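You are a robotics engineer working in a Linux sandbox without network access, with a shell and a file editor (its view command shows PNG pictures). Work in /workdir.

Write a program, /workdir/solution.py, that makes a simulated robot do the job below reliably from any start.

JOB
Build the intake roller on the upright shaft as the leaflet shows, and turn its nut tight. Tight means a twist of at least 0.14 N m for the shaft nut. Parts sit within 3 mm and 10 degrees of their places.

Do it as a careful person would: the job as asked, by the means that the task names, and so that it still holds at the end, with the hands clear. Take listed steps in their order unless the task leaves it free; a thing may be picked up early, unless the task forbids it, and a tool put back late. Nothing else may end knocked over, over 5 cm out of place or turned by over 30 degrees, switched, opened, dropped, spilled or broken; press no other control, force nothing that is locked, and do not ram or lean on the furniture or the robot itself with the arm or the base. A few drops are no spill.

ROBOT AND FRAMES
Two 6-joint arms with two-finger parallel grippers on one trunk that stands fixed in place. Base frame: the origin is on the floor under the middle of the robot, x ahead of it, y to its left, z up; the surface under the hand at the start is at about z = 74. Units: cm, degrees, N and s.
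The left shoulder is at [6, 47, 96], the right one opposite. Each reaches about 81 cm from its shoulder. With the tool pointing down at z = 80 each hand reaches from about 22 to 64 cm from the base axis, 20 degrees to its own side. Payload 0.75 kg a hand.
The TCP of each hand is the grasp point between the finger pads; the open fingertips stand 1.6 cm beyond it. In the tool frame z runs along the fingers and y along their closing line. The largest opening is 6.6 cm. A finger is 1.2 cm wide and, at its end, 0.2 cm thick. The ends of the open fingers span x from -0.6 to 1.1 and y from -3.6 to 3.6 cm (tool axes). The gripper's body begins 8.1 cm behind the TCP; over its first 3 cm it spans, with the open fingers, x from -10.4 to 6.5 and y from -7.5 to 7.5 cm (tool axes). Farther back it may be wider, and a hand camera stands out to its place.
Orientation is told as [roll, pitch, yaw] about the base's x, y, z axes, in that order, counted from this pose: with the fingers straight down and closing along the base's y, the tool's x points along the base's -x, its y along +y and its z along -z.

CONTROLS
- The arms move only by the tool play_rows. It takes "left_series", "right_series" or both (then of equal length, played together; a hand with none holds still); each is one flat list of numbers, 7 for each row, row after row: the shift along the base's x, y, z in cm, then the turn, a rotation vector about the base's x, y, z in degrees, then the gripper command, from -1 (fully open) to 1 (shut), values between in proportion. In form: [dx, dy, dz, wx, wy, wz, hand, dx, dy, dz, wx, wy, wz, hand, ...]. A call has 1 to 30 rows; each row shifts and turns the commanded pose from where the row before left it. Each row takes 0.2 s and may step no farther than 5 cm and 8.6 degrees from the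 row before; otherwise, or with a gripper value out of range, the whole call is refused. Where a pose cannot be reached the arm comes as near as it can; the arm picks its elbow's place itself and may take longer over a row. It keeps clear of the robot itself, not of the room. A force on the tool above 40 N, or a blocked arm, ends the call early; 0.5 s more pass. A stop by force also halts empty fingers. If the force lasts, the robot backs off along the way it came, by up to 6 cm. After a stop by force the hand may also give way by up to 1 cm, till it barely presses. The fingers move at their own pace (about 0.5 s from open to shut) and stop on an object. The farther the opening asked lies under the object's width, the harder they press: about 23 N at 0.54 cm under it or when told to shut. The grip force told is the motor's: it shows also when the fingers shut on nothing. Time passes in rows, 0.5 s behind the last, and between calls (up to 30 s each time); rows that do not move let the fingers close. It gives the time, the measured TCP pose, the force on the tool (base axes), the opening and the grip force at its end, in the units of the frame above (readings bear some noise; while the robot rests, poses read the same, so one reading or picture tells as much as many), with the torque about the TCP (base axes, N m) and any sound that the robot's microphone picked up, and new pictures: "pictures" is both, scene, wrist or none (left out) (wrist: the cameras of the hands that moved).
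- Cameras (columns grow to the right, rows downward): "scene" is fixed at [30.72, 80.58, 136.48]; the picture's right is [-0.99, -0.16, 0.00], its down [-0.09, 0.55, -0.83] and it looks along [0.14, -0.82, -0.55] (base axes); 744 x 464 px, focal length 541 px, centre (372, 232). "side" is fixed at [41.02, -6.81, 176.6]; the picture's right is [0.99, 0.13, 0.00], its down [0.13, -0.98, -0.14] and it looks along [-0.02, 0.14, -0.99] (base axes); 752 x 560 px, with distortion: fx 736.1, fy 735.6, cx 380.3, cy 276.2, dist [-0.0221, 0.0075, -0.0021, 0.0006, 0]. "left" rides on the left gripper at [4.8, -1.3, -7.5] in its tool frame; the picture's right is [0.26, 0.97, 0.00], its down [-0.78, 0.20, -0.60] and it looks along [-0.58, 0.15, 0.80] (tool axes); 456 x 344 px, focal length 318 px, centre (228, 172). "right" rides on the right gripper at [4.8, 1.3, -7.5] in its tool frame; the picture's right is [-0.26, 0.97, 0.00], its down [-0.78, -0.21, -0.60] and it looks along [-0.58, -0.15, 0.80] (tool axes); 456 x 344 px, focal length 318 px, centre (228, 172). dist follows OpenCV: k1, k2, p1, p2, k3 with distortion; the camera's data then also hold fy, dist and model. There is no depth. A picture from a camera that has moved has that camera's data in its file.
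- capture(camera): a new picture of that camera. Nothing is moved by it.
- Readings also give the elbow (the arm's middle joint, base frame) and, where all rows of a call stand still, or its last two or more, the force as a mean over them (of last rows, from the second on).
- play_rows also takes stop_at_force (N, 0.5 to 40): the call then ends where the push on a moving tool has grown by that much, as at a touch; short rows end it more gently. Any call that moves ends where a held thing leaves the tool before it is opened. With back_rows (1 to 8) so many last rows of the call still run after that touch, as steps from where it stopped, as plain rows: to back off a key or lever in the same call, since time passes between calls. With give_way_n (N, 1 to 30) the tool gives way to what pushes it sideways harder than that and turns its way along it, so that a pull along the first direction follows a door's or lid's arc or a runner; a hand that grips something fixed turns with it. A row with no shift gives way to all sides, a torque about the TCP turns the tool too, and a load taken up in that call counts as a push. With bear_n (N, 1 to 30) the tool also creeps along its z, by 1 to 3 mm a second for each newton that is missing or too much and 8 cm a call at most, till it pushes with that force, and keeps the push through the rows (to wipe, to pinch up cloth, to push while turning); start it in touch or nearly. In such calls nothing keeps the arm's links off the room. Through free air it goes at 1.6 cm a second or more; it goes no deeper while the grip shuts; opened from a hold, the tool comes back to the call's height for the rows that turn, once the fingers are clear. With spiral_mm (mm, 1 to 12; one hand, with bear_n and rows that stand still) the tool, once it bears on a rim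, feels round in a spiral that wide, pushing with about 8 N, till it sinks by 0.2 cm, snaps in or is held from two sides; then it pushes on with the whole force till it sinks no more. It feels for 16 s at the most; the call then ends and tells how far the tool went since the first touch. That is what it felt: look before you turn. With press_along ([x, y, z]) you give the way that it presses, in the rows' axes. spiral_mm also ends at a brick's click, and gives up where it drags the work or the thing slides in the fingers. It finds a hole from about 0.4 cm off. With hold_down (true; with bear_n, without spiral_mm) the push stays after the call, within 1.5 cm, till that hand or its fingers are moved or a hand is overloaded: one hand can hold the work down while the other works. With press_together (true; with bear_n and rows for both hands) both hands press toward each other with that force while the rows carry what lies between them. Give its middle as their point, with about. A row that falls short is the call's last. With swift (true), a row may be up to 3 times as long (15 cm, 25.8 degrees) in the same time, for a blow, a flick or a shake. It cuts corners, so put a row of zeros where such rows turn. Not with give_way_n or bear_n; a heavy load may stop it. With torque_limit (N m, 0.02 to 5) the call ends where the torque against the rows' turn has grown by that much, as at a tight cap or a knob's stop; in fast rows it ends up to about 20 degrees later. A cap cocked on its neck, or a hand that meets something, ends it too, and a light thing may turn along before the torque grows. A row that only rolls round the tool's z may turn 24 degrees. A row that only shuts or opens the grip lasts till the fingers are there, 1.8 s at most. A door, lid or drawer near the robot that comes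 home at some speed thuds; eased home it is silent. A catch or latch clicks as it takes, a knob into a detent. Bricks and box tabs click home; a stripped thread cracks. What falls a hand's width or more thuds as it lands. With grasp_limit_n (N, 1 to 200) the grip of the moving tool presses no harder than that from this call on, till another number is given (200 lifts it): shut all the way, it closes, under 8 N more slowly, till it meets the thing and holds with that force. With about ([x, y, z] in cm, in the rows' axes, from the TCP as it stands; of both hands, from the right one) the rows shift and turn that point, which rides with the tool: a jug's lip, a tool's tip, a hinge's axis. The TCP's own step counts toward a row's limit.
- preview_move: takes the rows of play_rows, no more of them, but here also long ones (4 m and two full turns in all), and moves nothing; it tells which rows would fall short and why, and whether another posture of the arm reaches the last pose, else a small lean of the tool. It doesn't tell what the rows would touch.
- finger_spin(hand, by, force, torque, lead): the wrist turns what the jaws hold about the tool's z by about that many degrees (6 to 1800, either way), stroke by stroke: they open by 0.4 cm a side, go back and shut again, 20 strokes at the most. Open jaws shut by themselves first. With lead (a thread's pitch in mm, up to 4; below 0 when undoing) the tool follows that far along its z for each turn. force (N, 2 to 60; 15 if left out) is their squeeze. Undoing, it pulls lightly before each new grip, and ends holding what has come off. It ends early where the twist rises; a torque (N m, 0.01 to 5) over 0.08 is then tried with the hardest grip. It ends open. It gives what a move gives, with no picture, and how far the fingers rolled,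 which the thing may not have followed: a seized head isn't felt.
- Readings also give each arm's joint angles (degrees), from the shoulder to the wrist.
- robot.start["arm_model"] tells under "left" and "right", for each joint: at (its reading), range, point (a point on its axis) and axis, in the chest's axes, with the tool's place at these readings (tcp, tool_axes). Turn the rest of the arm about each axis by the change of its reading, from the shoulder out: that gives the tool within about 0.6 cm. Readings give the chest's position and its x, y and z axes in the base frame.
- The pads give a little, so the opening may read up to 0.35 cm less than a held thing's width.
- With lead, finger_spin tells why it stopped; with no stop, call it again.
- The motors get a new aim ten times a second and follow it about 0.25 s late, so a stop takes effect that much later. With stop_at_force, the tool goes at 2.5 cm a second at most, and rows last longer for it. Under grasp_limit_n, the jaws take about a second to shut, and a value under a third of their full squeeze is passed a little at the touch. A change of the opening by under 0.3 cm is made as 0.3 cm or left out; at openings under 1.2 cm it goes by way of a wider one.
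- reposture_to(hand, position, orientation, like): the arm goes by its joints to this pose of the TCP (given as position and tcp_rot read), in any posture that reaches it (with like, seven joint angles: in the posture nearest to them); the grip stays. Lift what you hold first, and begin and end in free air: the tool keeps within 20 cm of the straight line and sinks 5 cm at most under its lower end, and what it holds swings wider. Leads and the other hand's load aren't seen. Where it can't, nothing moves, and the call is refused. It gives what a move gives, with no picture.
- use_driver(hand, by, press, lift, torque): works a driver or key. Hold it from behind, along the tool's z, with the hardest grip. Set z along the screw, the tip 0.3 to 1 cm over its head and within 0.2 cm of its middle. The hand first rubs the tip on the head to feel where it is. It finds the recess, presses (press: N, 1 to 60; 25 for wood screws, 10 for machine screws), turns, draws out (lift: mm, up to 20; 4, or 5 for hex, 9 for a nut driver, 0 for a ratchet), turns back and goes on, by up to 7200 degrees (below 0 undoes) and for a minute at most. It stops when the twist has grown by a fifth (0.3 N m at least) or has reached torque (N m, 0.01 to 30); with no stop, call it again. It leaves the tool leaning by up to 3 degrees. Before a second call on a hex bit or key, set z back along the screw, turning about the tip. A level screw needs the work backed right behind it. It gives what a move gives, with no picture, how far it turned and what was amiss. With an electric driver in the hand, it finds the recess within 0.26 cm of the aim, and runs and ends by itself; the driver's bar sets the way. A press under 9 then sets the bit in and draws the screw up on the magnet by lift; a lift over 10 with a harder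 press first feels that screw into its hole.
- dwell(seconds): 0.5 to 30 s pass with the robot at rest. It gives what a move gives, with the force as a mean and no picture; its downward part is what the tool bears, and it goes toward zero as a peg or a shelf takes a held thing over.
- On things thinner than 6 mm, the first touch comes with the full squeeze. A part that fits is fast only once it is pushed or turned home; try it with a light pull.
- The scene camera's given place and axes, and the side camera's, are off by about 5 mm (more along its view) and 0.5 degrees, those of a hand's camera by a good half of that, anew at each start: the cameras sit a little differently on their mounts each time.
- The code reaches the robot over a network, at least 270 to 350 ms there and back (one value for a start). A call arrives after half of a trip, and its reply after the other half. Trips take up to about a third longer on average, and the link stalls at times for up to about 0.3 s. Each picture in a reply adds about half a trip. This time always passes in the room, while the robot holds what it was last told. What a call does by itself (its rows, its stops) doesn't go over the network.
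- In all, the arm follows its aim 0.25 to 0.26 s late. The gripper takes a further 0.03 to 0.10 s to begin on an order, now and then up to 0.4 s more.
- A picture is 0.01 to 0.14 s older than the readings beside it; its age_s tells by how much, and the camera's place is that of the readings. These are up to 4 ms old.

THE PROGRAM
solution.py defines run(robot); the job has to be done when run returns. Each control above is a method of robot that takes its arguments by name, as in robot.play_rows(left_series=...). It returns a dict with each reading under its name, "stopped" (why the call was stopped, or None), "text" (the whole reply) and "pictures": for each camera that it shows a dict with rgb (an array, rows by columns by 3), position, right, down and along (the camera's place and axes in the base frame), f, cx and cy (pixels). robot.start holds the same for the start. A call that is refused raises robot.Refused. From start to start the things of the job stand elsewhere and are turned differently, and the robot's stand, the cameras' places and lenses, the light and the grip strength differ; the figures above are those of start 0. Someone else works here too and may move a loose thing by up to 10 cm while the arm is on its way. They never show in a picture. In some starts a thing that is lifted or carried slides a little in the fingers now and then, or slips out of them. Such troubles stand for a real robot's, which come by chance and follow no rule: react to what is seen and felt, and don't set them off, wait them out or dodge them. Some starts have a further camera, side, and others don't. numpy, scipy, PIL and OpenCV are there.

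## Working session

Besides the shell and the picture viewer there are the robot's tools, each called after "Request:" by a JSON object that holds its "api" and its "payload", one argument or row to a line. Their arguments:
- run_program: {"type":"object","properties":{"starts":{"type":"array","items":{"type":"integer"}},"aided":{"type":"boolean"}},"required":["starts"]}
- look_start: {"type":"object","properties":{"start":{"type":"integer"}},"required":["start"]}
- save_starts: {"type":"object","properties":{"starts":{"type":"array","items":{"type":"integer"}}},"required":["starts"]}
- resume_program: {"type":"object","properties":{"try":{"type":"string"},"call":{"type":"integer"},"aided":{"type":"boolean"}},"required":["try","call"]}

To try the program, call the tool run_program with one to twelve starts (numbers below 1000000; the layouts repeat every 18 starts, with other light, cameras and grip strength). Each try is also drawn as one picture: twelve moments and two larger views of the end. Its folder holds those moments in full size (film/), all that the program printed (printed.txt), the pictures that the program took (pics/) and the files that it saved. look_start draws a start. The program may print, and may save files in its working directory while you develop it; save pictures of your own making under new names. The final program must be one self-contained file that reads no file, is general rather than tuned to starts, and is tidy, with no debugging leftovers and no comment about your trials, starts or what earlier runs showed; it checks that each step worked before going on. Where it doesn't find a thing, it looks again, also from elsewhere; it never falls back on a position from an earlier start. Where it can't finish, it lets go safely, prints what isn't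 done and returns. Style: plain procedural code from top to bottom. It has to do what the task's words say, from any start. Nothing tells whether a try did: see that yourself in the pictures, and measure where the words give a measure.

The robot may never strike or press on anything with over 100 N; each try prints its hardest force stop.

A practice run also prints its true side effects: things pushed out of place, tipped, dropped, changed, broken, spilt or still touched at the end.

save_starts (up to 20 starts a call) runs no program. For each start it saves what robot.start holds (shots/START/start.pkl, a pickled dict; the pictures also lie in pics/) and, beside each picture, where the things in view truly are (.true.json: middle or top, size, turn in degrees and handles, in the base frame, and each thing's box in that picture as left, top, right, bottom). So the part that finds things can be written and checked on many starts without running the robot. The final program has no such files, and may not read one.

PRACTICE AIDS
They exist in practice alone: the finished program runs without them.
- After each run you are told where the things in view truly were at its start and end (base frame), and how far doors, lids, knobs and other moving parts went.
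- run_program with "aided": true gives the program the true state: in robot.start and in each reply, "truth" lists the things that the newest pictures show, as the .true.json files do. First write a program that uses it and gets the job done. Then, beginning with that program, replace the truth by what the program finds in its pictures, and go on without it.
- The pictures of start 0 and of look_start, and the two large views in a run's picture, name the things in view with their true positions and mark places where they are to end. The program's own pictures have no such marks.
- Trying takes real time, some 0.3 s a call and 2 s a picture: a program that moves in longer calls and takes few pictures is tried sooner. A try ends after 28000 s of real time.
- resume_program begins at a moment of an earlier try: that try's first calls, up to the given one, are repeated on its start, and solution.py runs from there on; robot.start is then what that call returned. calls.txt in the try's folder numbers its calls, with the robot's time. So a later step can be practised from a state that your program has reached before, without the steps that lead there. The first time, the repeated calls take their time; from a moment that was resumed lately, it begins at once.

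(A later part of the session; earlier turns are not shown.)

```bash
cd /workdir && ls && wc -l src/*.py && ls runs | tail -30
```

```text
__pycache__
ba.py
col.pkl
deck.pkl
dv.py
fitk.py
fitk2.py
fitk2b.py
lib0.py
mem.txt
mk.sh
mkstate.py
mont.py
onshaft_idx.pkl
ov.py
pics
plot.py
runs
sheet.py
shots
show.py
solution.py
src
st12.pkl
start0
t1.py
t10.py
t11.py
t12.py
t13.py
t14.py
t15.py
t16.py
t17.py
t18.py
t19.py
t2.py
t20.py
t21.py
t22.py
t23.py
t24.py
t25.py
t26.py
t3.py
t4.py
t5.py
t6.py
t7.py
t8.py
t9.py
v
   126 src/a_kin.py
   108 src/b_move.py
    92 src/c_calib.py
   203 src/d_vision.py
   272 src/d_wfind.py
    88 src/dev.py
   312 src/e_plan.py
   492 src/f_steps.py
    29 src/t_drop.py
    62 src/t_e1.py
    13 src/t_e2.py
    22 src/t_e3.py
    19 src/t_e4.py
    25 src/t_e5.py
    24 src/t_e6.py
    35 src/t_e7.py
    28 src/t_e8.py
    26 src/t_e9.py
    17 src/t_main.py
    17 src/t_p1.py
    48 src/t_survey.py
    78 src/t_x1.py
  2136 total
022_start52
022_start55
023_start46
023_start55
024_start41
025_start41
026_start56
026_start57
026_start58
026_start60
026_start61
026_start62
026_start64
026_start65
026_start67
026_start68
026_start69
026_start71
027_start56
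027_start57
027_start59
027_start61
027_start63
027_start64
027_start65
027_start67
027_start68
027_start69
027_start70
027_start71
```

```bash
cd /workdir && cat src/f_steps.py
```

```text
# ---------------------------------------------------------------- looking round
# Poses for the left arm as x, y, z, heading and lean; the right arm's are their mirror image.

SURVEY = [(26, 34, 104, 0, -12), (38, 34, 103, -15, -15), (36, 26, 100, 30, 22), (44, 22, 100, -20, 0),
          (42, 14, 100, -40, 28), (42, 22, 101, -110, -8), (42, 8, 100, -70, 10), (35, 13, 104, -30, -12),
          (30, 2, 101, 20, 5), (21, 4, 103, -10, -20), (21, 22, 103, 0, -22)]
SURVEY_SHIFTS = [(0, 0, 0), (-2, 6, 3)]
WORK_AREA = (30, 42)


def survey(robot, arms, shift):
    """Pictures of the whole table by both hands, which begin and end at home."""
    views = []
    for arm in arms:
        arm["grip"] = OPEN
        for x, y, z, heading, lean in SURVEY:
            place = np.add((x, y, z), shift) * [1, arm["sign"], 1]
            play(robot, arm, [pose(place, leaning(heading * arm["sign"], lean))])
            views.append(look(robot, arm))
        play(robot, arm, [home(arm)])
    return views


def get_to_know(robot, arms, scene):
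    """Calibrate the arms, and find the table, the stand, the leaflet and the parts."""
    for arm in arms:
        reposture(robot, arm, home(arm))
    views = []
    for shift in SURVEY_SHIFTS:
        views += survey(robot, arms, shift)
        for arm in arms:
            own = [view for view in views if view["side"] == arm["side"]]
            arm["clear"], arm["wood"] = clear_of_fingers(own), table_tint(own)
            for view in own:
                view["clear"], view["wood"] = arm["clear"], arm["wood"]
        scene["table"], spots = calibrate(arms, views)
        _pk.dump((arms, [slim(v) for v in views]), open('survey.pkl', 'wb'))  #DEV
        say('table', scene['table'], len(spots), *[(a['offsets'], a['shift'], a['mount'][:3, 3]) for a in arms])
        scene["shaft"] = find_stand(views, scene["table"])
        if scene["shaft"] is not None:
            break
    else:
        raise Trouble("the shaft was not found")
    scene["back"] = find_leaflet(scene, spots)
    scene["bare"] = bare_places(views, scene)
    scene["builder"] = min(arms, key=lambda arm: np.linalg.norm(arm["shoulder"] - scene["shaft"][:3, 3]))
    take_stock(views, scene, MARKS, scene["shaft"][:2, 3], WORK_AREA)
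    say('back', scene['back'], 'bare', len(scene['bare']), 'found', [(p['kind'], *p['frame'][:2, 3].round(1).tolist()) for p in scene['loose']])


def measure_shaft(robot, scene):
    """Measure the shaft's tip and the turn of its flats from close by, in the postures in which it is built up."""
    arm = scene["builder"]
    tip = carry(scene["shaft"], SHAFT_TIP * UP)
    heading = bearing_of(arm, tip)
    views = []
    for roll, least in ((0, 5), (55, 5), (0, 30), (-55, 5), (25, 15), (-25, 15)):
        tools = [pose(tip + 2.2 * UP, leaning(heading, lean) @ about(2, roll)) @ pose([1.0, 0, -1.5])
                 for lean in range(least, 50, 5)]
        tool = next((tool for tool in tools if joints_for(arm, tool)[2] > 40), None)
        if tool is None:
            raise Trouble("the shaft cannot be reached")
        travel(robot, arm, scene, tool)
        views.append(look(robot, arm))
    frame, _ = fit(views, "shaft", scene["shaft"], lattice((0.5, 0.06), (0.5, 0.06), 0, 0, 0, (30, 10)), [0.5, 0.5, 0.1, 0, 0, 100])
    frame, support = fit(views, "shaft", frame, lattice((0.1, 0.05), (0.1, 0.05), (0.3, 0.06), 0, 0, (6, 3)), [0.3, 0.3, 0.2, 0, 0, 100])
    say('shaft', frame[:3, 3] - scene['shaft'][:3, 3], frame[:3, 3], yaw_of(frame), support); [keep(v, 'shaft', frame) for v in views]
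    if support < 0.35:
        raise Mishap("the shaft's tip was not made out")
    scene["shaft"] = frame
    nut = {"kind": "nut", "frame": np.eye(4)}
    rooms = [(len(turning_room(arm, scene, held_by(nut, 0, lean), 60)), -lean) for lean in range(5, 41, 5)]
    scene["nut lean"] = -max(rooms)[1]
    say('nut lean', rooms)


def look_round(robot, arms, scene, point, distances, swings=(0, 70, -70)):
    """Pictures of a point from several sides, by the arm that gets to most of them, or else by the nearer one."""
    plans = []
    for arm in sorted(arms, key=lambda arm: np.linalg.norm(arm["shoulder"] - point) - 8 * (arm is scene["builder"])):
        tools = [vantage(arm, scene, point, distances, swing) for swing in swings]
        plans.append((arm, [tool for tool in tools if tool is not None]))
        if len(plans[-1][1]) == len(swings):
            break
    arm, tools = max(plans, key=lambda plan: len(plan[1]))
    take_turn(robot, arms, arm, scene)
    arm["grip"], views = OPEN, []
    for tool in tools:
        travel(robot, arm, scene, tool)
        views.append(look(robot, arm))
    return views


def look_at_shaft(robot, arms, scene, height, swings):
    views = look_round(robot, arms, scene, carry(scene["shaft"], height * UP), (13, 16, 19, 22, 25, 28), swings)
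    for view in views:
        view["shaft"] = scene["shaft"][:3, 3]
        study(view, 0)
    return views


def find_on_shaft(robot, arms, scene, kind):
    """The pose of a part that is on the shaft or hangs on its tip. None if it isn't seen there."""
    found = [(None, 0.4)]
    for swing in (0, -50):
        for view in look_at_shaft(robot, arms, scene, stack_top(scene) + 1, [swing]):
            frame, rate = fit_threaded(view, kind, scene)
            say('on shaft?', kind, 'rate %.2f' % rate, None if frame is None else frame[:3, 3] - on_shaft(scene, stack_top(scene))[:3, 3]); keep(view, kind, on_shaft(scene, stack_top(scene)) if frame is None else frame)
            if rate > 0.4 and (kind == "nut" or is_seated(scene, frame)):
                return frame
            found.append((frame, rate))
    views = look_at_shaft(robot, arms, scene, SHAFT_TIP, (0, 70, -70))
    found += [fit_threaded(view, kind, scene) for view in views]
    if views:
        found.append(rated(views, kind, *fit_any_way(views, kind, scene["shaft"][:3, 3], scene["shaft"][2, 3] + HEX_TOP - 0.9)))
        say('on tip?', [round(f[1], 2) for f in found], tilt_of(kind, found[-1][0]), middle_of(kind, found[-1][0]) - scene['shaft'][:3, 3]); keep(views[0], kind, found[-1][0])
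    return max(found, key=lambda f: f[1])[0]


def find_again(robot, arms, scene, kind, views, middle, size):
    """Take stock from the views, and look closely at all that has the colour of a missing part, however it may lie."""
    take_stock(views, scene, [other for other in MARKS if other != kind], middle, size)
    places = [place for _, place in blobs(views, kind, middle, size, scene["table"])]
    for place in [place for place in places if not is_accounted_for(scene, kind, place)][:4]:
        near = look_round(robot, arms, scene, place + UP, (15, 18, 21, 24, 28)) if missing(scene, kind) > 0 else []
        if near:
            frame, support = fit_any_way(near, kind, place, scene["table"])
            say('EXAMINE', kind, place, middle_of(kind, frame) - place, 'tilt %.0f' % tilt_of(kind, frame), round(support, 2), len(near)); keep(near[0], kind, frame)
            if stands(scene, kind, frame):
                place = np.r_[middle_of(kind, frame)[:2], scene["table"]]
                frame, support = fit_near(near, kind, pose(place))
            if support > 0.55 and not is_accounted_for(scene, kind, middle_of(kind, frame)):
                scene["loose"].insert(0, {"kind": kind, "frame": frame})


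def search(robot, arms, scene, kind):
    """Find the missing parts of a kind: round the place where one was last, then, if none is known, all over the table."""
    def known():
        return any(part["kind"] == kind for part in scene["loose"])

    if missing(scene, kind) > 0:
        point = np.r_[scene["last seen"][:2], scene["table"]]
        find_again(robot, arms, scene, kind, look_round(robot, arms, scene, point, (27, 31, 35)), point[:2], (16, 16))
    for shift in SURVEY_SHIFTS:
        if not known():
            say('SURVEY')
            for arm in arms:
                go_home(robot, arm, scene)
            find_again(robot, arms, scene, kind, survey(robot, arms, shift), scene["shaft"][:2, 3], WORK_AREA)
    if not known():
        raise Trouble("the %s was not found" % kind)


def take_turn(robot, arms, arm, scene):
    """Clear the table for one arm."""
    for other in arms:
        if other is not arm:
            go_home(robot, other, scene)


# ---------------------------------------------------------------- picking up and setting down

def forget(scene, part):
    scene["loose"] = [other for other in scene["loose"] if other is not part]
    scene["last seen"] = part["frame"][:3, 3]


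def see_part(robot, arm, scene, part, reach):
    """Measure a loose part from close by. Gives its pose in the tool's frame."""
    kind, view = part["kind"], look(robot, arm)
    frame, support = fit_near([view], kind, part["frame"], reach)
    say('see', kind, frame[:3, 3] - part['frame'][:3, 3], round(support, 2)); keep(view, kind, frame)
    if support < 0.5:
        forget(scene, part)
        raise Mishap("the %s is not where it was" % kind)
    part["frame"] = shifted(frame, (middle_of(kind, part["frame"]) - middle_of(kind, frame)) * UP)
    return np.linalg.inv(view["tool"]) @ frame


def see_load(robot, arm):
    """Measure how the part sits in the hand. Gives how far it has shifted there, or None if it isn't made out."""
    load, view = arm["load"], look(robot, arm)
    kind, before = load["kind"], view["tool"] @ load["held"]
    view["clear"] = np.ones_like(view["clear"])
    axes, pivot = view["tool"][:3, :3], SHAPES[kind]["height"] / 2
    frame, support = fit([view], kind, before, lattice((0.06, 0.03), 0, 0, 0, 0, 0), [0.04, 0.04, 0.04, 0.5, 1, 2], axes, pivot)
    wide, wide_support = fit([view], kind, before, lattice((0.9, 0.09), 0, (0.9, 0.15), 0, (32, 8), 0),
                             [1, 0.1, 1, 2, 30, 8], axes, pivot)
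    say('load', kind, 'tight', (np.linalg.inv(view['tool']) @ frame - load['held'])[:3, 3], round(support, 2), 'wide', (np.linalg.inv(view['tool']) @ wide - load['held'])[:3, 3], turn_of(wide[:3, :3] @ before[:3, :3].T) @ axes, round(wide_support, 2), 'held', load['held'][:3, 3], arm['width'])
    if wide_support > support + 0.1:
        frame, support = wide, wide_support
    keep(view, kind, frame)
    if support < 0.4:
        return None
    load["held"] = np.linalg.inv(view["tool"]) @ frame
    return np.linalg.norm(frame[:3, 3] - before[:3, 3])


def check_load(robot, arm):
    moved = see_load(robot, arm)
    if moved is None:
        raise Mishap("the %s sits askew in the hand" % arm["load"]["kind"])
    return moved


def pick(robot, arm, scene, part, heading, lean):
    kind, standing = part["kind"], stands(scene, part["kind"], part["frame"])
    say('PICK', kind, arm['side'], round(wrap(heading)), lean, 'tilt %.0f' % tilt_of(kind, part['frame']))

    def tool_for(rise):
        headings = headings_for(kind, part["frame"]) if kind == "star" or lies(part["frame"]) else []
        nearest = min(headings, key=lambda other: abs(wrap(other - heading)), default=heading)
        return shifted(grasp_pose(part["frame"], kind, nearest, lean), rise * UP)

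    set_opening(arm, opening_for(kind))
    in_line = shifted(tool_for(4), -4 * np.tan(np.radians(max(lean - 10, 0))) * about(2, heading)[:, 0])
    roomy = clearance(arm, scene, joints_for(arm, in_line), hand_boxes(opening_for(kind)), obstacles(scene, part)) > 1.5
    travel(robot, arm, scene, in_line if roomy and in_line[0, 3] > min(tool_for(4)[0, 3], DECK_EDGE + 14) else tool_for(4))
    see_part(robot, arm, scene, part, 0.8)
    for rise in (3.2, SHAPES[kind]["height"] + 0.5):
        steer(robot, arm, tool_for(rise))
    see_part(robot, arm, scene, part, 0.4)
    for rise in (1.1, 0.5, 0):
        left = steer(robot, arm, tool_for(rise))
        if np.linalg.norm(left) > 0.35:
            left = steer(robot, arm, tool_for(rise), learn=0.3)
        if left[2] < -0.7:
            forget(scene, part)
            raise Mishap("the fingers met something at the %s" % kind)
    if np.linalg.norm(left) > 0.2:
        steer(robot, arm, tool_for(0))
    shut(robot, arm, 20)
    if not holds(arm, kind):
        forget(scene, part)
        raise Mishap("the fingers missed the %s" % kind)
    held = see_part(robot, arm, scene, part, 0.5) if standing else np.linalg.inv(true_tool(arm)) @ part["frame"]
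    arm["load"] = {"kind": kind, "held": held}
    forget(scene, part)
    height = middle_of(kind, part["frame"])[2] - scene["table"]
    go_up(robot, arm, 4 if height < COLLAR_TOP + 0.5 else SHAFT_TIP + 3 - height)
    see_load(robot, arm)


def set_down(robot, arm, scene):
    """Put the held part on a free place, as upright as the hand can turn it."""
    load, kind = arm["load"], arm["load"]["kind"]
    spot = resting_pose(arm, scene, kind, load["held"], true_tool(arm)[:3, 3])
    if spot is None:
        raise Trouble("there is no place to set the %s down" % kind)
    travel(robot, arm, scene, shifted(on_table(kind, load["held"], *spot), 4 * UP))
    seen = see_load(robot, arm) is not None
    tool = on_table(kind, load["held"], *spot)
    frame = tool @ load["held"]
    say('SET DOWN', kind, spot[0], 'tilt %.0f' % tilt_of(kind, frame), seen)
    for height in (2.5, 1.3, 0.6, 0 if seen else 0.3):
        steer(robot, arm, shifted(tool, height * UP), learn=0.6 * (height > 0.5))
    let_go(robot, arm, opening_for(kind))
    scene["last seen"] = spot[0]
    if seen and tilt_of(kind, frame) < 5 and frame[2, 2] > 0:
        scene["loose"].insert(0, {"kind": kind, "frame": pose(spot[0], about(2, yaw_of(frame)))})
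    go_up(robot, arm, 5)


def fetch(robot, arms, scene, kind):
    """Get a part into the builder's hand. One that doesn't stand, or is out of its reach, is first put elsewhere."""
    builder = scene["builder"]
    for _ in range(6):
        search(robot, arms, scene, kind)
        take_turn(robot, arms, builder, scene)
        parts = [part for part in scene["loose"] if part["kind"] == kind]
        fallen = [part for part in parts if not stands(scene, kind, part["frame"])]
        plans = [(*plan, k) for k, part in enumerate(parts) if not fallen for plan in direct_grasps(builder, scene, part)]
        for _, heading, lean, k in sorted(plans, reverse=True):
            if allowed(robot, builder, grasp_pose(parts[k]["frame"], kind, heading, lean)):
                return pick(robot, builder, scene, parts[k], heading, lean)
        go_home(robot, builder, scene)
        part = (fallen + parts)[0]
        arm, heading, lean = relay_grasp(robot, arms, scene, part)
        pick(robot, arm, scene, part, heading, lean)
        set_down(robot, arm, scene)
    raise Trouble("the %s cannot be set up within reach" % kind)


# ---------------------------------------------------------------- building

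def bring_over_tip(robot, arm, scene, yaw):
    """Bring the held part to just above the shaft's tip, in line with it. Gives the tool's pose for a height and a yaw."""
    def tool_for(height, turned=yaw):
        return on_shaft(scene, height, turned) @ np.linalg.inv(arm["load"]["held"])

    travel(robot, arm, scene, tool_for(SHAFT_TIP + 2))
    for _ in range(4):
        check_load(robot, arm)
        for rise in (1.5, 1.0, 0.5):
            steer(robot, arm, tool_for(SHAFT_TIP + rise))
        moved = check_load(robot, arm)
        left = steer(robot, arm, tool_for(SHAFT_TIP + (0.1 if moved < 0.15 else 2)))
        if moved < 0.15 and np.hypot(*left[:2]) < 0.15:
            break
        steer(robot, arm, tool_for(SHAFT_TIP + 2))
    return tool_for


def load_height(arm, scene):
    return (true_tool(arm) @ arm["load"]["held"])[2, 3] - scene["shaft"][2, 3]


def slide_on(robot, arm, scene):
    """Thread the held part over the tip, lower it as far as the hand can follow, and let it go."""
    kind = arm["load"]["kind"]
    placing = best_yaw(arm, scene, kind, arm["load"]["held"])
    if placing is None:
        raise Mishap("the %s has shifted too far in the hand" % kind)
    seat = stack_top(scene)
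    for twist in (0, 4, -4, None):
        if twist is None:
            raise Mishap("the %s does not go onto the shaft" % kind)
        tool_for = bring_over_tip(robot, arm, scene, placing[1] + twist)
        for height in np.linspace(SHAFT_TIP - 0.4, max(HEX_TOP - 0.9, seat), 5):
            if steer(robot, arm, tool_for(height), learn=0.3 * (height > HEX_TOP + 0.5))[2] < -0.6:
                break
        check_load(robot, arm)
        say('entered', load_height(arm, scene))
        if load_height(arm, scene) < HEX_TOP - 0.2:
            break
        go_up(robot, arm, SHAFT_TIP + 2 - load_height(arm, scene))
    boxes, balls = hand_boxes(FULL_OPENING)[:len(BODY)], obstacles(dict(scene, stack=[]))
    while height > seat + 0.1:
        height = max(height - 1.2, seat + 0.05)
        if clearance(arm, scene, joints_for(arm, tool_for(height)), boxes, balls) < 0.7:
            break
        if steer(robot, arm, tool_for(height), learn=0)[2] < -0.6:
            break
    say('release', load_height(arm, scene), seat)
    let_go(robot, arm, opening_for(kind))
    rise_clear(robot, arm, scene)


def rise_clear(robot, arm, scene):
    """Go straight up till the fingers are above the shaft, or clear of the things on the table."""
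    tool = true_tool(arm)
    at_shaft = np.linalg.norm((tool[:3, 3] - scene["shaft"][:3, 3])[:2]) < 4.5
    go_up(robot, arm, (scene["shaft"][2, 3] + SHAFT_TIP + 3.3 if at_shaft else scene["table"] + 6) - tool[2, 3])


def start_nut(robot, arm, scene):
    """Set the held nut on the thread, turn it as far as the hand can go, and let it go."""
    yaws = turning_room(arm, scene, arm["load"]["held"], 180)
    if not len(yaws):
        raise Mishap("the nut has shifted too far in the hand")
    for _ in range(5):
        tool_for = bring_over_tip(robot, arm, scene, yaws[0])
        for height in (NUT_START - 0.05, NUT_START - 0.3):
            steer(robot, arm, tool_for(height), learn=0)
        check_load(robot, arm)
        off = (true_tool(arm) @ arm["load"]["held"])[:3, 3] - on_shaft(scene, NUT_START)[:3, 3]
        say('nut set', off, len(yaws))
        if np.hypot(*off[:2]) < 0.12 and off[2] < 0.15:
            follow(robot, arm, [joints_for(arm, tool_for(NUT_START - 0.3, yaw)) for yaw in yaws[1:]])
            steer(robot, arm, tool_for(NUT_START, yaws[-1]), learn=0)
            let_go(robot, arm, opening_for("nut"))
            return rise_clear(robot, arm, scene)
        go_up(robot, arm, 2)
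    raise Mishap("the nut does not find the thread")


def nut_height(robot, arm, scene, expected):
    """The height of the nut on the shaft, seen between the open fingers."""
    view = look(robot, arm)
    view["clear"] = np.ones_like(view["clear"])
    frame, support = fit([view], "nut", on_shaft(scene, expected), lattice(0, 0, (0.4, 0.04), 0, 0, 0), [0.03, 0.03, 1, 2, 2, 0])
    say('nut at', frame[:3, 3] - scene['shaft'][:3, 3], round(support, 2)); keep(view, 'nut', frame)
    if support < 0.4:
        raise Mishap("the nut is not on the shaft")
    return frame[2, 3] - scene["shaft"][2, 3]


def nut_stroke(robot, arm, tools, force, step):
    """Grip the nut at the first pose and turn it through the others, so many at a time, till it resists.
    Then let go and turn back. Gives the angle turned and the greatest twist felt."""
    for rise in (0, 0.15, 0.3, None):
        if rise is None:
            raise Mishap("the fingers miss the nut")
        for _ in range(4):
            if np.linalg.norm(steer(robot, arm, shifted(tools[0], rise * UP), learn=0.4)) < 0.15:
                break
        shut(robot, arm, force)
        if abs(arm["width"] - NUT_GRIP) < 0.13:
            break
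        say('REGRIP', arm['width'])
        let_go(robot, arm, opening_for("nut"))
    path, done, twist, width = [joints_for(arm, shifted(tool, rise * UP)) for tool in tools], 0, 0.0, arm["width"]
    while done < len(path) - 1 and (twist < SEATED or done < 2) and arm["width"] > width - 0.07:
        follow(robot, arm, path[done + 1:done + step + 1])
        done, twist = min(done + step, len(path) - 1), max(twist, arm["twist"] / -tools[0][2, 2])
        say('  turned %d twist %.2f' % (done * YAW_STEP, arm["twist"] / -tools[0][2, 2]), 'err', 10 * (tools[done] - true_tool(arm))[:3, 3], arm['width'], 'grip', arm['squeeze'])
    if arm["width"] <= width - 0.07:
        twist = max(twist, SEATED)
    dev_probe(robot, arm, step < 9)  #DEV
    let_go(robot, arm, opening_for("nut"))
    follow(robot, arm, path[done - 1::-1])
    return done * YAW_STEP, twist


def tighten(robot, arm, scene, height):
    """Run the nut down, then give it short strokes on which the hardest grip slips. Gives the twist that it bears."""
    held = held_by({"kind": "nut", "frame": np.eye(4)}, 0, scene["nut lean"]) @ pose(0.03 * UP)
    yaws = turning_room(arm, scene, held, 180)
    middle = yaws[len(yaws) // 2 - 1:][:3]

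    def tools(level, some):
        return [on_shaft(scene, level, yaw) @ np.linalg.inv(held) for yaw in some]

    set_opening(arm, opening_for("nut"))
    travel(robot, arm, scene, tools(height + 2, yaws)[0])
    for rise in (1.3, 0.6, 0.1):
        steer(robot, arm, tools(height + rise, yaws)[0])
    since_seen, twists = 360.0, [0.0] * int(height < stack_top(scene) + 0.15)
    for _ in range(120):
        if since_seen >= 360:
            height, since_seen = nut_height(robot, arm, scene, height), 0.0
        near_seat = height < stack_top(scene) + 0.3
        if len(twists) == 1:
            follow(robot, arm, [joints_for(arm, tool) for tool in tools(height, yaws[yaws >= middle[0]])])
        if twists:
            twists.append(nut_stroke(robot, arm, tools(height, middle), HARD_GRIP, 1)[1])
            if len(twists) >= 7 and np.median(twists[-5:]) > TIGHT + 0.02 or len(twists) > 24:
                break
            if len(twists) >= 4 and max(twists[-3:]) < SEATED:
                follow(robot, arm, [joints_for(arm, tool) for tool in tools(height, yaws[yaws >= middle[0]][::-1])])
                twists = []
            continue
        if height > NUT_START - 0.15:
            angle, twist = nut_stroke(robot, arm, tools(height, yaws[:1]) + tools(height - 0.2, yaws[1:]), 15, 30)
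        else:
            angle, twist = nut_stroke(robot, arm, tools(height, yaws), HARD_GRIP, 3 if near_seat else 30)
        height, since_seen = height - PITCH * angle / 360, since_seen + angle
        if near_seat and twist >= SEATED:
            twists = [twist]
    height = nut_height(robot, arm, scene, height)
    rise_clear(robot, arm, scene)
    if height > stack_top(scene) + 0.2:
        raise Mishap("the nut has not come down on the bearing")
    if max(twists, default=0) < TIGHT:
        raise Mishap("the nut is not tight")
    return max(twists)


def recover(robot, arms, scene):
    """After a mishap: lift the hands clear, and set down what they still hold."""
    for arm in arms:
        load = arm["load"]
        if load is not None:
            scene["last seen"] = true_tool(arm)[:3, 3]
        if load is None or not holds(arm, load["kind"]):
            let_go(robot, arm, min(arm["width"] + 1.8, FULL_OPENING) if arm["width"] > 1 else 4)
        rise_clear(robot, arm, scene)
        if arm["load"] is not None:
            set_down(robot, arm, scene)


def add_part(robot, arms, scene, kind):
    """Put the next part on the shaft and see that it has come to its place; the nut is also turned tight."""
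    builder, seat = scene["builder"], stack_top(scene)
    maybe_on = shaken = False
    for attempt in range(12):
        scene["whim"] = 0.15 * attempt
        try:
            if shaken:
                recover(robot, arms, scene)
            frame = find_on_shaft(robot, arms, scene, kind) if maybe_on else None
            if frame is not None:
                threaded = kind == "nut" and tilt_of(kind, frame) < 8
                if threaded:
                    take_turn(robot, arms, builder, scene)
                    twist = tighten(robot, builder, scene, frame[2, 3] - scene["shaft"][2, 3])
                    print("The nut bears a twist of %.2f N m." % twist)
                if threaded or is_seated(scene, frame):
                    scene["stack"].append({"kind": kind, "frame": on_shaft(scene, seat)})
                    return
                scene["loose"].insert(0, {"kind": kind, "frame": frame})
            maybe_on = shaken = False
            fetch(robot, arms, scene, kind)
            maybe_on = True
            (start_nut if kind == "nut" else slide_on)(robot, builder, scene)
        except Mishap as mishap:
            print("Trying again: %s." % mishap) if QUIET is None else None
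            say('MISHAP', mishap); dev_truth(robot)
            shaken = True
    raise Trouble("the %s could not be put in its place" % kind)
```

```bash
cd /workdir && cat src/a_kin.py src/b_move.py src/c_calib.py
```

```text
"""Build the intake roller on the upright hex shaft and turn its nut tight.

Units are cm, degrees and N. A pose is a 4 x 4 matrix in the base frame. The joints read some degrees
off, so both arms are first calibrated with their own cameras; from then on every pose is a true one.
"""
import cv2
import numpy as np
from scipy.optimize import least_squares
from scipy.spatial.transform import Rotation

UP = np.array([0.0, 0.0, 1.0])
TOOL_DOWN = np.diag([-1.0, 1.0, -1.0])
OPEN, SHUT = -1.0, 1.0
FULL_OPENING = 6.6
TABLE = 74.0
USUAL_LAG = [[0.08, -0.4, 0.05, 0.1, 0.1, 0.15], [-0.08, -2.0, -0.8, -0.1, -0.45, -0.15]]
LEAST_MOVE = np.array([0.04, 0.25, 0.4, 0.2, 0.3, 0.25])


class Mishap(Exception):
    """A step went wrong and may be tried again."""


class Trouble(Exception):
    """The job cannot be finished."""


# ---------------------------------------------------------------- poses and kinematics

def turn(vector):
    return Rotation.from_rotvec(vector, degrees=True).as_matrix()


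def turn_of(matrix):
    return Rotation.from_matrix(matrix).as_rotvec(degrees=True)


def pose(place, axes=np.eye(3)):
    result = np.eye(4)
    result[:3, :3], result[:3, 3] = axes, place
    return result


def shifted(frame, shift):
    return pose(frame[:3, 3] + shift, frame[:3, :3])


def carry(frame, points):
    return np.asarray(points) @ frame[:3, :3].T + frame[:3, 3]


def wrap(angle, period=360.0):
    return (angle + period / 2) % period - period / 2


def about(axis, angle):
    """The turn by an angle about the x, y or z axis (0, 1, 2)."""
    c, s = np.cos(np.radians(angle)), np.sin(np.radians(angle))
    i, j = (axis + 1) % 3, (axis + 2) % 3
    result = np.eye(3)
    result[i, i], result[i, j], result[j, i], result[j, j] = c, -s, s, c
    return result


def leaning(heading, lean):
    """Tool axes with a level closing line and the fingers leaning towards the heading."""
    return about(2, heading) @ about(1, -lean) @ TOOL_DOWN


def make_arm(start, side):
    model = start["arm_model"][side]
    points = np.array(model["point"]) + start["chest position"]
    tcp = np.array(model["tcp"]) + start["chest position"]
    shoulder, elbow, wrist = points[1], points[3], points[5]
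    arm = {"side": side, "sign": np.sign(shoulder[1]), "shoulder": shoulder,
           "links": [np.linalg.norm(b - a) for a, b in ((shoulder, elbow), (elbow, wrist), (wrist, tcp))],
           "offsets": np.zeros(6), "shift": np.zeros(3), "mount": np.eye(4), "clear": None, "wood": None,
           "lag": np.array(USUAL_LAG), "way": np.full(6, 0.5), "unsure": True, "grip": OPEN, "load": None}
    take_reading(arm, start)
    arm["aim"] = arm["read"]
    arm["camera"] = np.linalg.inv(arm["read"]) @ camera_pose(start["pictures"][side])
    return arm


def forward(arm, joints):
    """The tool pose and the elbow for: heading, shoulder, elbow, forearm roll, wrist, tool roll."""
    upper, fore, hand = arm["links"]
    axes = about(2, joints[0]) @ about(1, joints[1])
    elbow = arm["shoulder"] + upper * axes[:, 2]
    axes = axes @ about(1, joints[2])
    wrist = elbow + fore * axes[:, 2]
    axes = axes @ about(2, joints[3]) @ about(1, joints[4]) @ about(2, joints[5])
    return pose(wrist + hand * axes[:, 2], axes), elbow


def inverse(arm, tool):
    """The joints for a tool pose, elbow up; the elbow's bend is 0 where the pose is out of reach."""
    upper, fore, hand = arm["links"]
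    x, y, z = tool[:3, 3] - hand * tool[:3, 2] - arm["shoulder"]
    bend = np.arccos(np.clip((x * x + y * y + z * z - upper ** 2 - fore ** 2) / (2 * upper * fore), -1, 1))
    shoulder = np.arctan2(np.hypot(x, y), z) - np.arctan2(fore * np.sin(bend), upper + fore * np.cos(bend))
    joints = np.degrees([np.arctan2(y, x), shoulder, bend])
    m = (about(2, joints[0]) @ about(1, joints[1] + joints[2])).T @ tool[:3, :3]
    wrist = [np.arctan2(m[1, 2], m[0, 2]), np.arccos(np.clip(m[2, 2], -1, 1)), np.arctan2(m[2, 1], -m[2, 0])]
    return np.r_[joints, np.degrees(wrist)]


def tool_at(arm, joints):
    """The true tool pose at these joint readings."""
    return shifted(forward(arm, joints + arm["offsets"])[0], arm["shift"])


def joints_for(arm, tool):
    """The joint readings at a true tool pose."""
    return inverse(arm, shifted(tool, -arm["shift"])) - arm["offsets"]


def true_tool(arm):
    return tool_at(arm, inverse(arm, arm["read"]))


def camera_pose(picture):
    axes = np.array([picture["right"], picture["down"], picture["along"]]).T
    return pose(picture["position"], Rotation.from_matrix(axes).as_matrix())


# ---------------------------------------------------------------- moving

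def take_reading(arm, reply):
    side = arm["side"]
    axes = Rotation.from_euler("xyz", reply[side + "_tcp_rot"], degrees=True).as_matrix() @ TOOL_DOWN
    arm["read"] = pose(reply[side + "_position"], axes)
    arm["angles"] = list(reply[side + "_joint angles"])
    arm["width"] = reply[side + "_width"]
    arm["twist"] = -np.dot(reply[side + "_moment"], axes[:, 2])
    arm["force"] = np.array(reply.get(side + "_mean force", reply[side + "_ft_force"]))  #DEV
    arm["squeeze"] = reply[side + "_gripper_force"]  #DEV


def holds(arm, kind):
    return abs(arm["width"] + 0.12 - 2 * SHAPES[kind]["radius"]) < 0.45


def play(robot, arm, aims, speed=4.0, rest=0, **options):
    """Lead the commanded pose through the aims, then rest for some rows. Gives the last reply."""
    rows, last = [], arm["aim"]
    for aim in aims:
        step = np.r_[aim[:3, 3] - last[:3, 3], turn_of(aim[:3, :3] @ last[:3, :3].T)]
        count = int(max(1, np.ceil(np.linalg.norm(step[:3]) / speed), np.ceil(np.linalg.norm(step[3:]) / 8.4)))
        rows += [np.r_[step / count, arm["grip"]]] * count
        last = aim
    rows += [np.r_[np.zeros(6), arm["grip"]]] * rest
    for first in range(0, len(rows), 30):
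        series = {arm["side"] + "_series": np.concatenate(rows[first:first + 30]).tolist()}
        reply = robot.play_rows(**series, **options)
        take_reading(arm, reply)
        if reply["stopped"] or "out of reach" in reply["text"]:
            say('STOPPED', reply['stopped'], extra(reply))
            arm["aim"] = forward(arm, inverse(arm, arm["read"]) + arm["lag"].mean(axis=0))[0]
            arm["unsure"] = True
            raise Mishap("the %s arm was stopped" % arm["side"])
    arm["aim"] = last
    if arm["load"] is not None and arm["width"] < 0.5:
        raise Mishap("the %s has left the hand" % arm["load"]["kind"])
    return reply


def reposture(robot, arm, aim):
    """Go to a commanded pose by the joints, which also makes the command known exactly."""
    angles = Rotation.from_matrix(aim[:3, :3] @ TOOL_DOWN).as_euler("xyz", degrees=True)
    take_reading(arm, robot.reposture_to(hand=arm["side"], position=aim[:3, 3].tolist(), orientation=angles.tolist(),
                                         like=arm["angles"]))
    arm["aim"], arm["unsure"] = aim, False


def follow(robot, arm, path, **options):
    """Move through joint readings. Each joint's command leads by the lag that it has shown in that direction."""
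    aims, last = [], inverse(arm, arm["read"])
    for joints in path:
        moving = abs(joints - last) > LEAST_MOVE
        arm["way"], last = np.where(moving, joints > last, arm["way"]), np.where(moving, joints, last)
        aims.append(forward(arm, joints + arm["way"] * arm["lag"][0] + (1 - arm["way"]) * arm["lag"][1])[0])
    play(robot, arm, aims, **options)


def steer(robot, arm, tool, learn=0.6):
    """A short move to a true pose; in free air the lags are learnt. Gives the shift that is left over."""
    goal = joints_for(arm, tool)
    now = inverse(arm, arm["read"])  #DEV
    follow(robot, arm, [goal], speed=2.0, rest=1)
    left = goal - inverse(arm, arm["read"])
    say('  steer', goal - now, 'left', left, 'mm', 10 * (tool[:3, 3] - true_tool(arm)[:3, 3]), 'F', arm['force'], 'bend %.0f' % goal[2])
    arm["lag"] += learn * np.clip(left, -0.6, 0.6) * [arm["way"], 1 - arm["way"]]
    return tool[:3, 3] - true_tool(arm)[:3, 3]


def go_up(robot, arm, rise):
    """Go straight up, as far as the arm reaches."""
    tool = true_tool(arm)
    path = [joints_for(arm, shifted(tool, step * UP)) for step in np.linspace(0, rise, 2 + int(abs(rise) / 1.5))[1:]]
    if rise > 0.2:
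        follow(robot, arm, [joints for joints in path if joints[2] > 20], rest=1)


def set_opening(arm, width):
    arm["grip"] = float(np.clip(1 - 2 * width / FULL_OPENING, OPEN, SHUT))


def shut(robot, arm, force):
    arm["grip"] = SHUT
    play(robot, arm, [], rest=2, grasp_limit_n=force)


def let_go(robot, arm, width):
    arm["load"] = None
    set_opening(arm, width)
    play(robot, arm, [], rest=2)


def look(robot, arm):
    """A picture of the arm's camera, with the camera's true pose."""
    picture = play(robot, arm, [], rest=1, pictures="wrist")["pictures"][arm["side"]]
    view = {"rgb": np.asarray(picture["rgb"]), "f": picture["f"], "side": arm["side"], "wood": arm["wood"],
            "centre": np.array([picture["cx"], picture["cy"]]) - 0.5, "clear": arm["clear"],
            "joints": inverse(arm, camera_pose(picture) @ np.linalg.inv(arm["camera"]))}
    place_view(arm, view)
    return view


def place_view(arm, view):
    view["tool"] = tool_at(arm, view["joints"])
    view["pose"] = view["tool"] @ arm["mount"] @ arm["camera"]


# ---------------------------------------------------------------- calibration

def rays(view, pixels):
    """Directions in the camera's frame."""
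    pixels = np.atleast_2d(pixels)
    return np.c_[(pixels - view["centre"]) / view["f"], np.ones(len(pixels))]


def project(view, points):
    local = (np.asarray(points) - view["pose"][:3, 3]) @ view["pose"][:3, :3]
    return local[..., :2] / np.maximum(local[..., 2:], 0.5) * view["f"] + view["centre"]


def clear_of_fingers(views):
    """A mask without the open fingers: they are what stays dark in the pictures of one camera."""
    bright = [v["rgb"].max(axis=2) / np.percentile(v["rgb"].max(axis=2), 90) for v in views]
    dark = (np.percentile(bright, 80, axis=0) < 0.5).astype(np.uint8)
    return 1 - cv2.dilate(cv2.morphologyEx(dark, cv2.MORPH_OPEN, np.ones((3, 3))), np.ones((5, 5)))


def find_matches(views):
    """Rows of (first view, second view, ray in the first, ray in the second) for spots seen twice."""
    sift = cv2.SIFT_create(contrastThreshold=0.012, enable_precise_upscale=True)
    spots = []
    for view in views:
        keys, marks = sift.detectAndCompute(cv2.cvtColor(view["rgb"], cv2.COLOR_RGB2GRAY),
                                            cv2.erode(view["clear"], np.ones((7, 7))))
        if len(keys) < 2:
            spots.append(None)
            continue
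        spots.append((rays(view, [k.pt for k in keys]), np.sqrt(marks / marks.sum(axis=1, keepdims=True))))
    rows = []
    for i, j in zip(*np.triu_indices(len(views), 1)):
        if spots[i] is None or spots[j] is None:
            continue
        pairs = cv2.BFMatcher().knnMatch(spots[i][1], spots[j][1], k=2)
        pairs = np.array([(a.queryIdx, a.trainIdx) for a, b in pairs if a.distance < 0.8 * b.distance])
        if len(pairs) < 8:
            continue
        found = np.c_[np.tile([i, j], (len(pairs), 1)), spots[i][0][pairs[:, 0]], spots[j][0][pairs[:, 1]]]
        rows.append(found[::1 + len(found) // 120])
    return np.vstack(rows)


def cross_rays(poses, matches):
    """For each match: how far its rays miss each other (radians), where they meet, and at what angle."""
    i, j = matches[:, :2].astype(int).T
    a, b = (np.einsum("nij,nj->ni", poses[k, :3, :3], r / np.linalg.norm(r, axis=1, keepdims=True))
            for k, r in ((i, matches[:, 2:5]), (j, matches[:, 5:8])))
    base = poses[j, :3, 3] - poses[i, :3, 3]
    normal = np.cross(a, b)
    miss = (normal * base).sum(axis=1) / np.hypot(np.linalg.norm(np.cross(base, a), axis=1),
                                                   np.linalg.norm(np.cross(base, b), axis=1))
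    sine = np.maximum(np.linalg.norm(normal, axis=1), 1e-6)
    depth = (np.cross(base, b) * normal).sum(axis=1) / sine ** 2
    return miss, poses[i, :3, 3] + depth[:, None] * a, np.where(depth > 4, sine, 0)


def calibrate(arms, views):
    """Fit the joints' offsets and the cameras' mounts. Gives the table's height and the spots seen."""
    matches = find_matches(views)
    spread = np.tile([1, 1, 1, 3, 3, 3] + [0.2] * 3 + [0.3] * 3 + [0.3] * 3, len(arms))

    def poses_for(guess):
        for arm, own in zip(arms, guess.reshape(len(arms), -1)):
            arm["offsets"], arm["mount"], arm["shift"] = own[:6], pose(own[9:12], turn(own[6:9])), own[12:]
            for view in views:
                if view["side"] == arm["side"]:
                    place_view(arm, view)
        return np.array([view["pose"] for view in views])

    def misses(guess, chosen):
        return cross_rays(poses_for(guess), chosen)[0] * views[0]["f"]

    guess = np.zeros(len(spread))
    for scale in (16, 12, 8, 6, 4, 3, 2, 1.5, 1, 0.7, 0.5, 0.5, 0.4, 0.4):
        _, spots, sine = cross_rays(poses_for(guess), matches)
        chosen = matches[(sine > 0.1) & (spots[:, 2] > 68) & (spots[:, 2] < 108)]
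        miss = misses(guess, chosen)
        slope = np.array([misses(guess + step, chosen) - miss for step in np.eye(len(guess)) * 1e-4]).T * 1e4
        weight = 1 / (1 + (miss / scale / 1.5) ** 2) ** 2 / scale ** 2 / 4
        guess -= np.linalg.solve(slope.T @ (slope * weight[:, None]) + np.diag(spread ** -2.0),
                                 slope.T @ (weight * miss) + guess / spread ** 2)
    miss, spots, sine = cross_rays(poses_for(guess), matches)
    good = (abs(miss) * views[0]["f"] < 0.7) & (sine > 0.2)
    heights = spots[good, 2]
    table = TABLE
    for band in (1.0, 0.5, 0.3, 0.2, 0.2, 0.15):
        table = np.average(heights, weights=np.exp(-0.5 * ((heights - table) / band) ** 2) + 1e-12)
    return table, spots[good]
```

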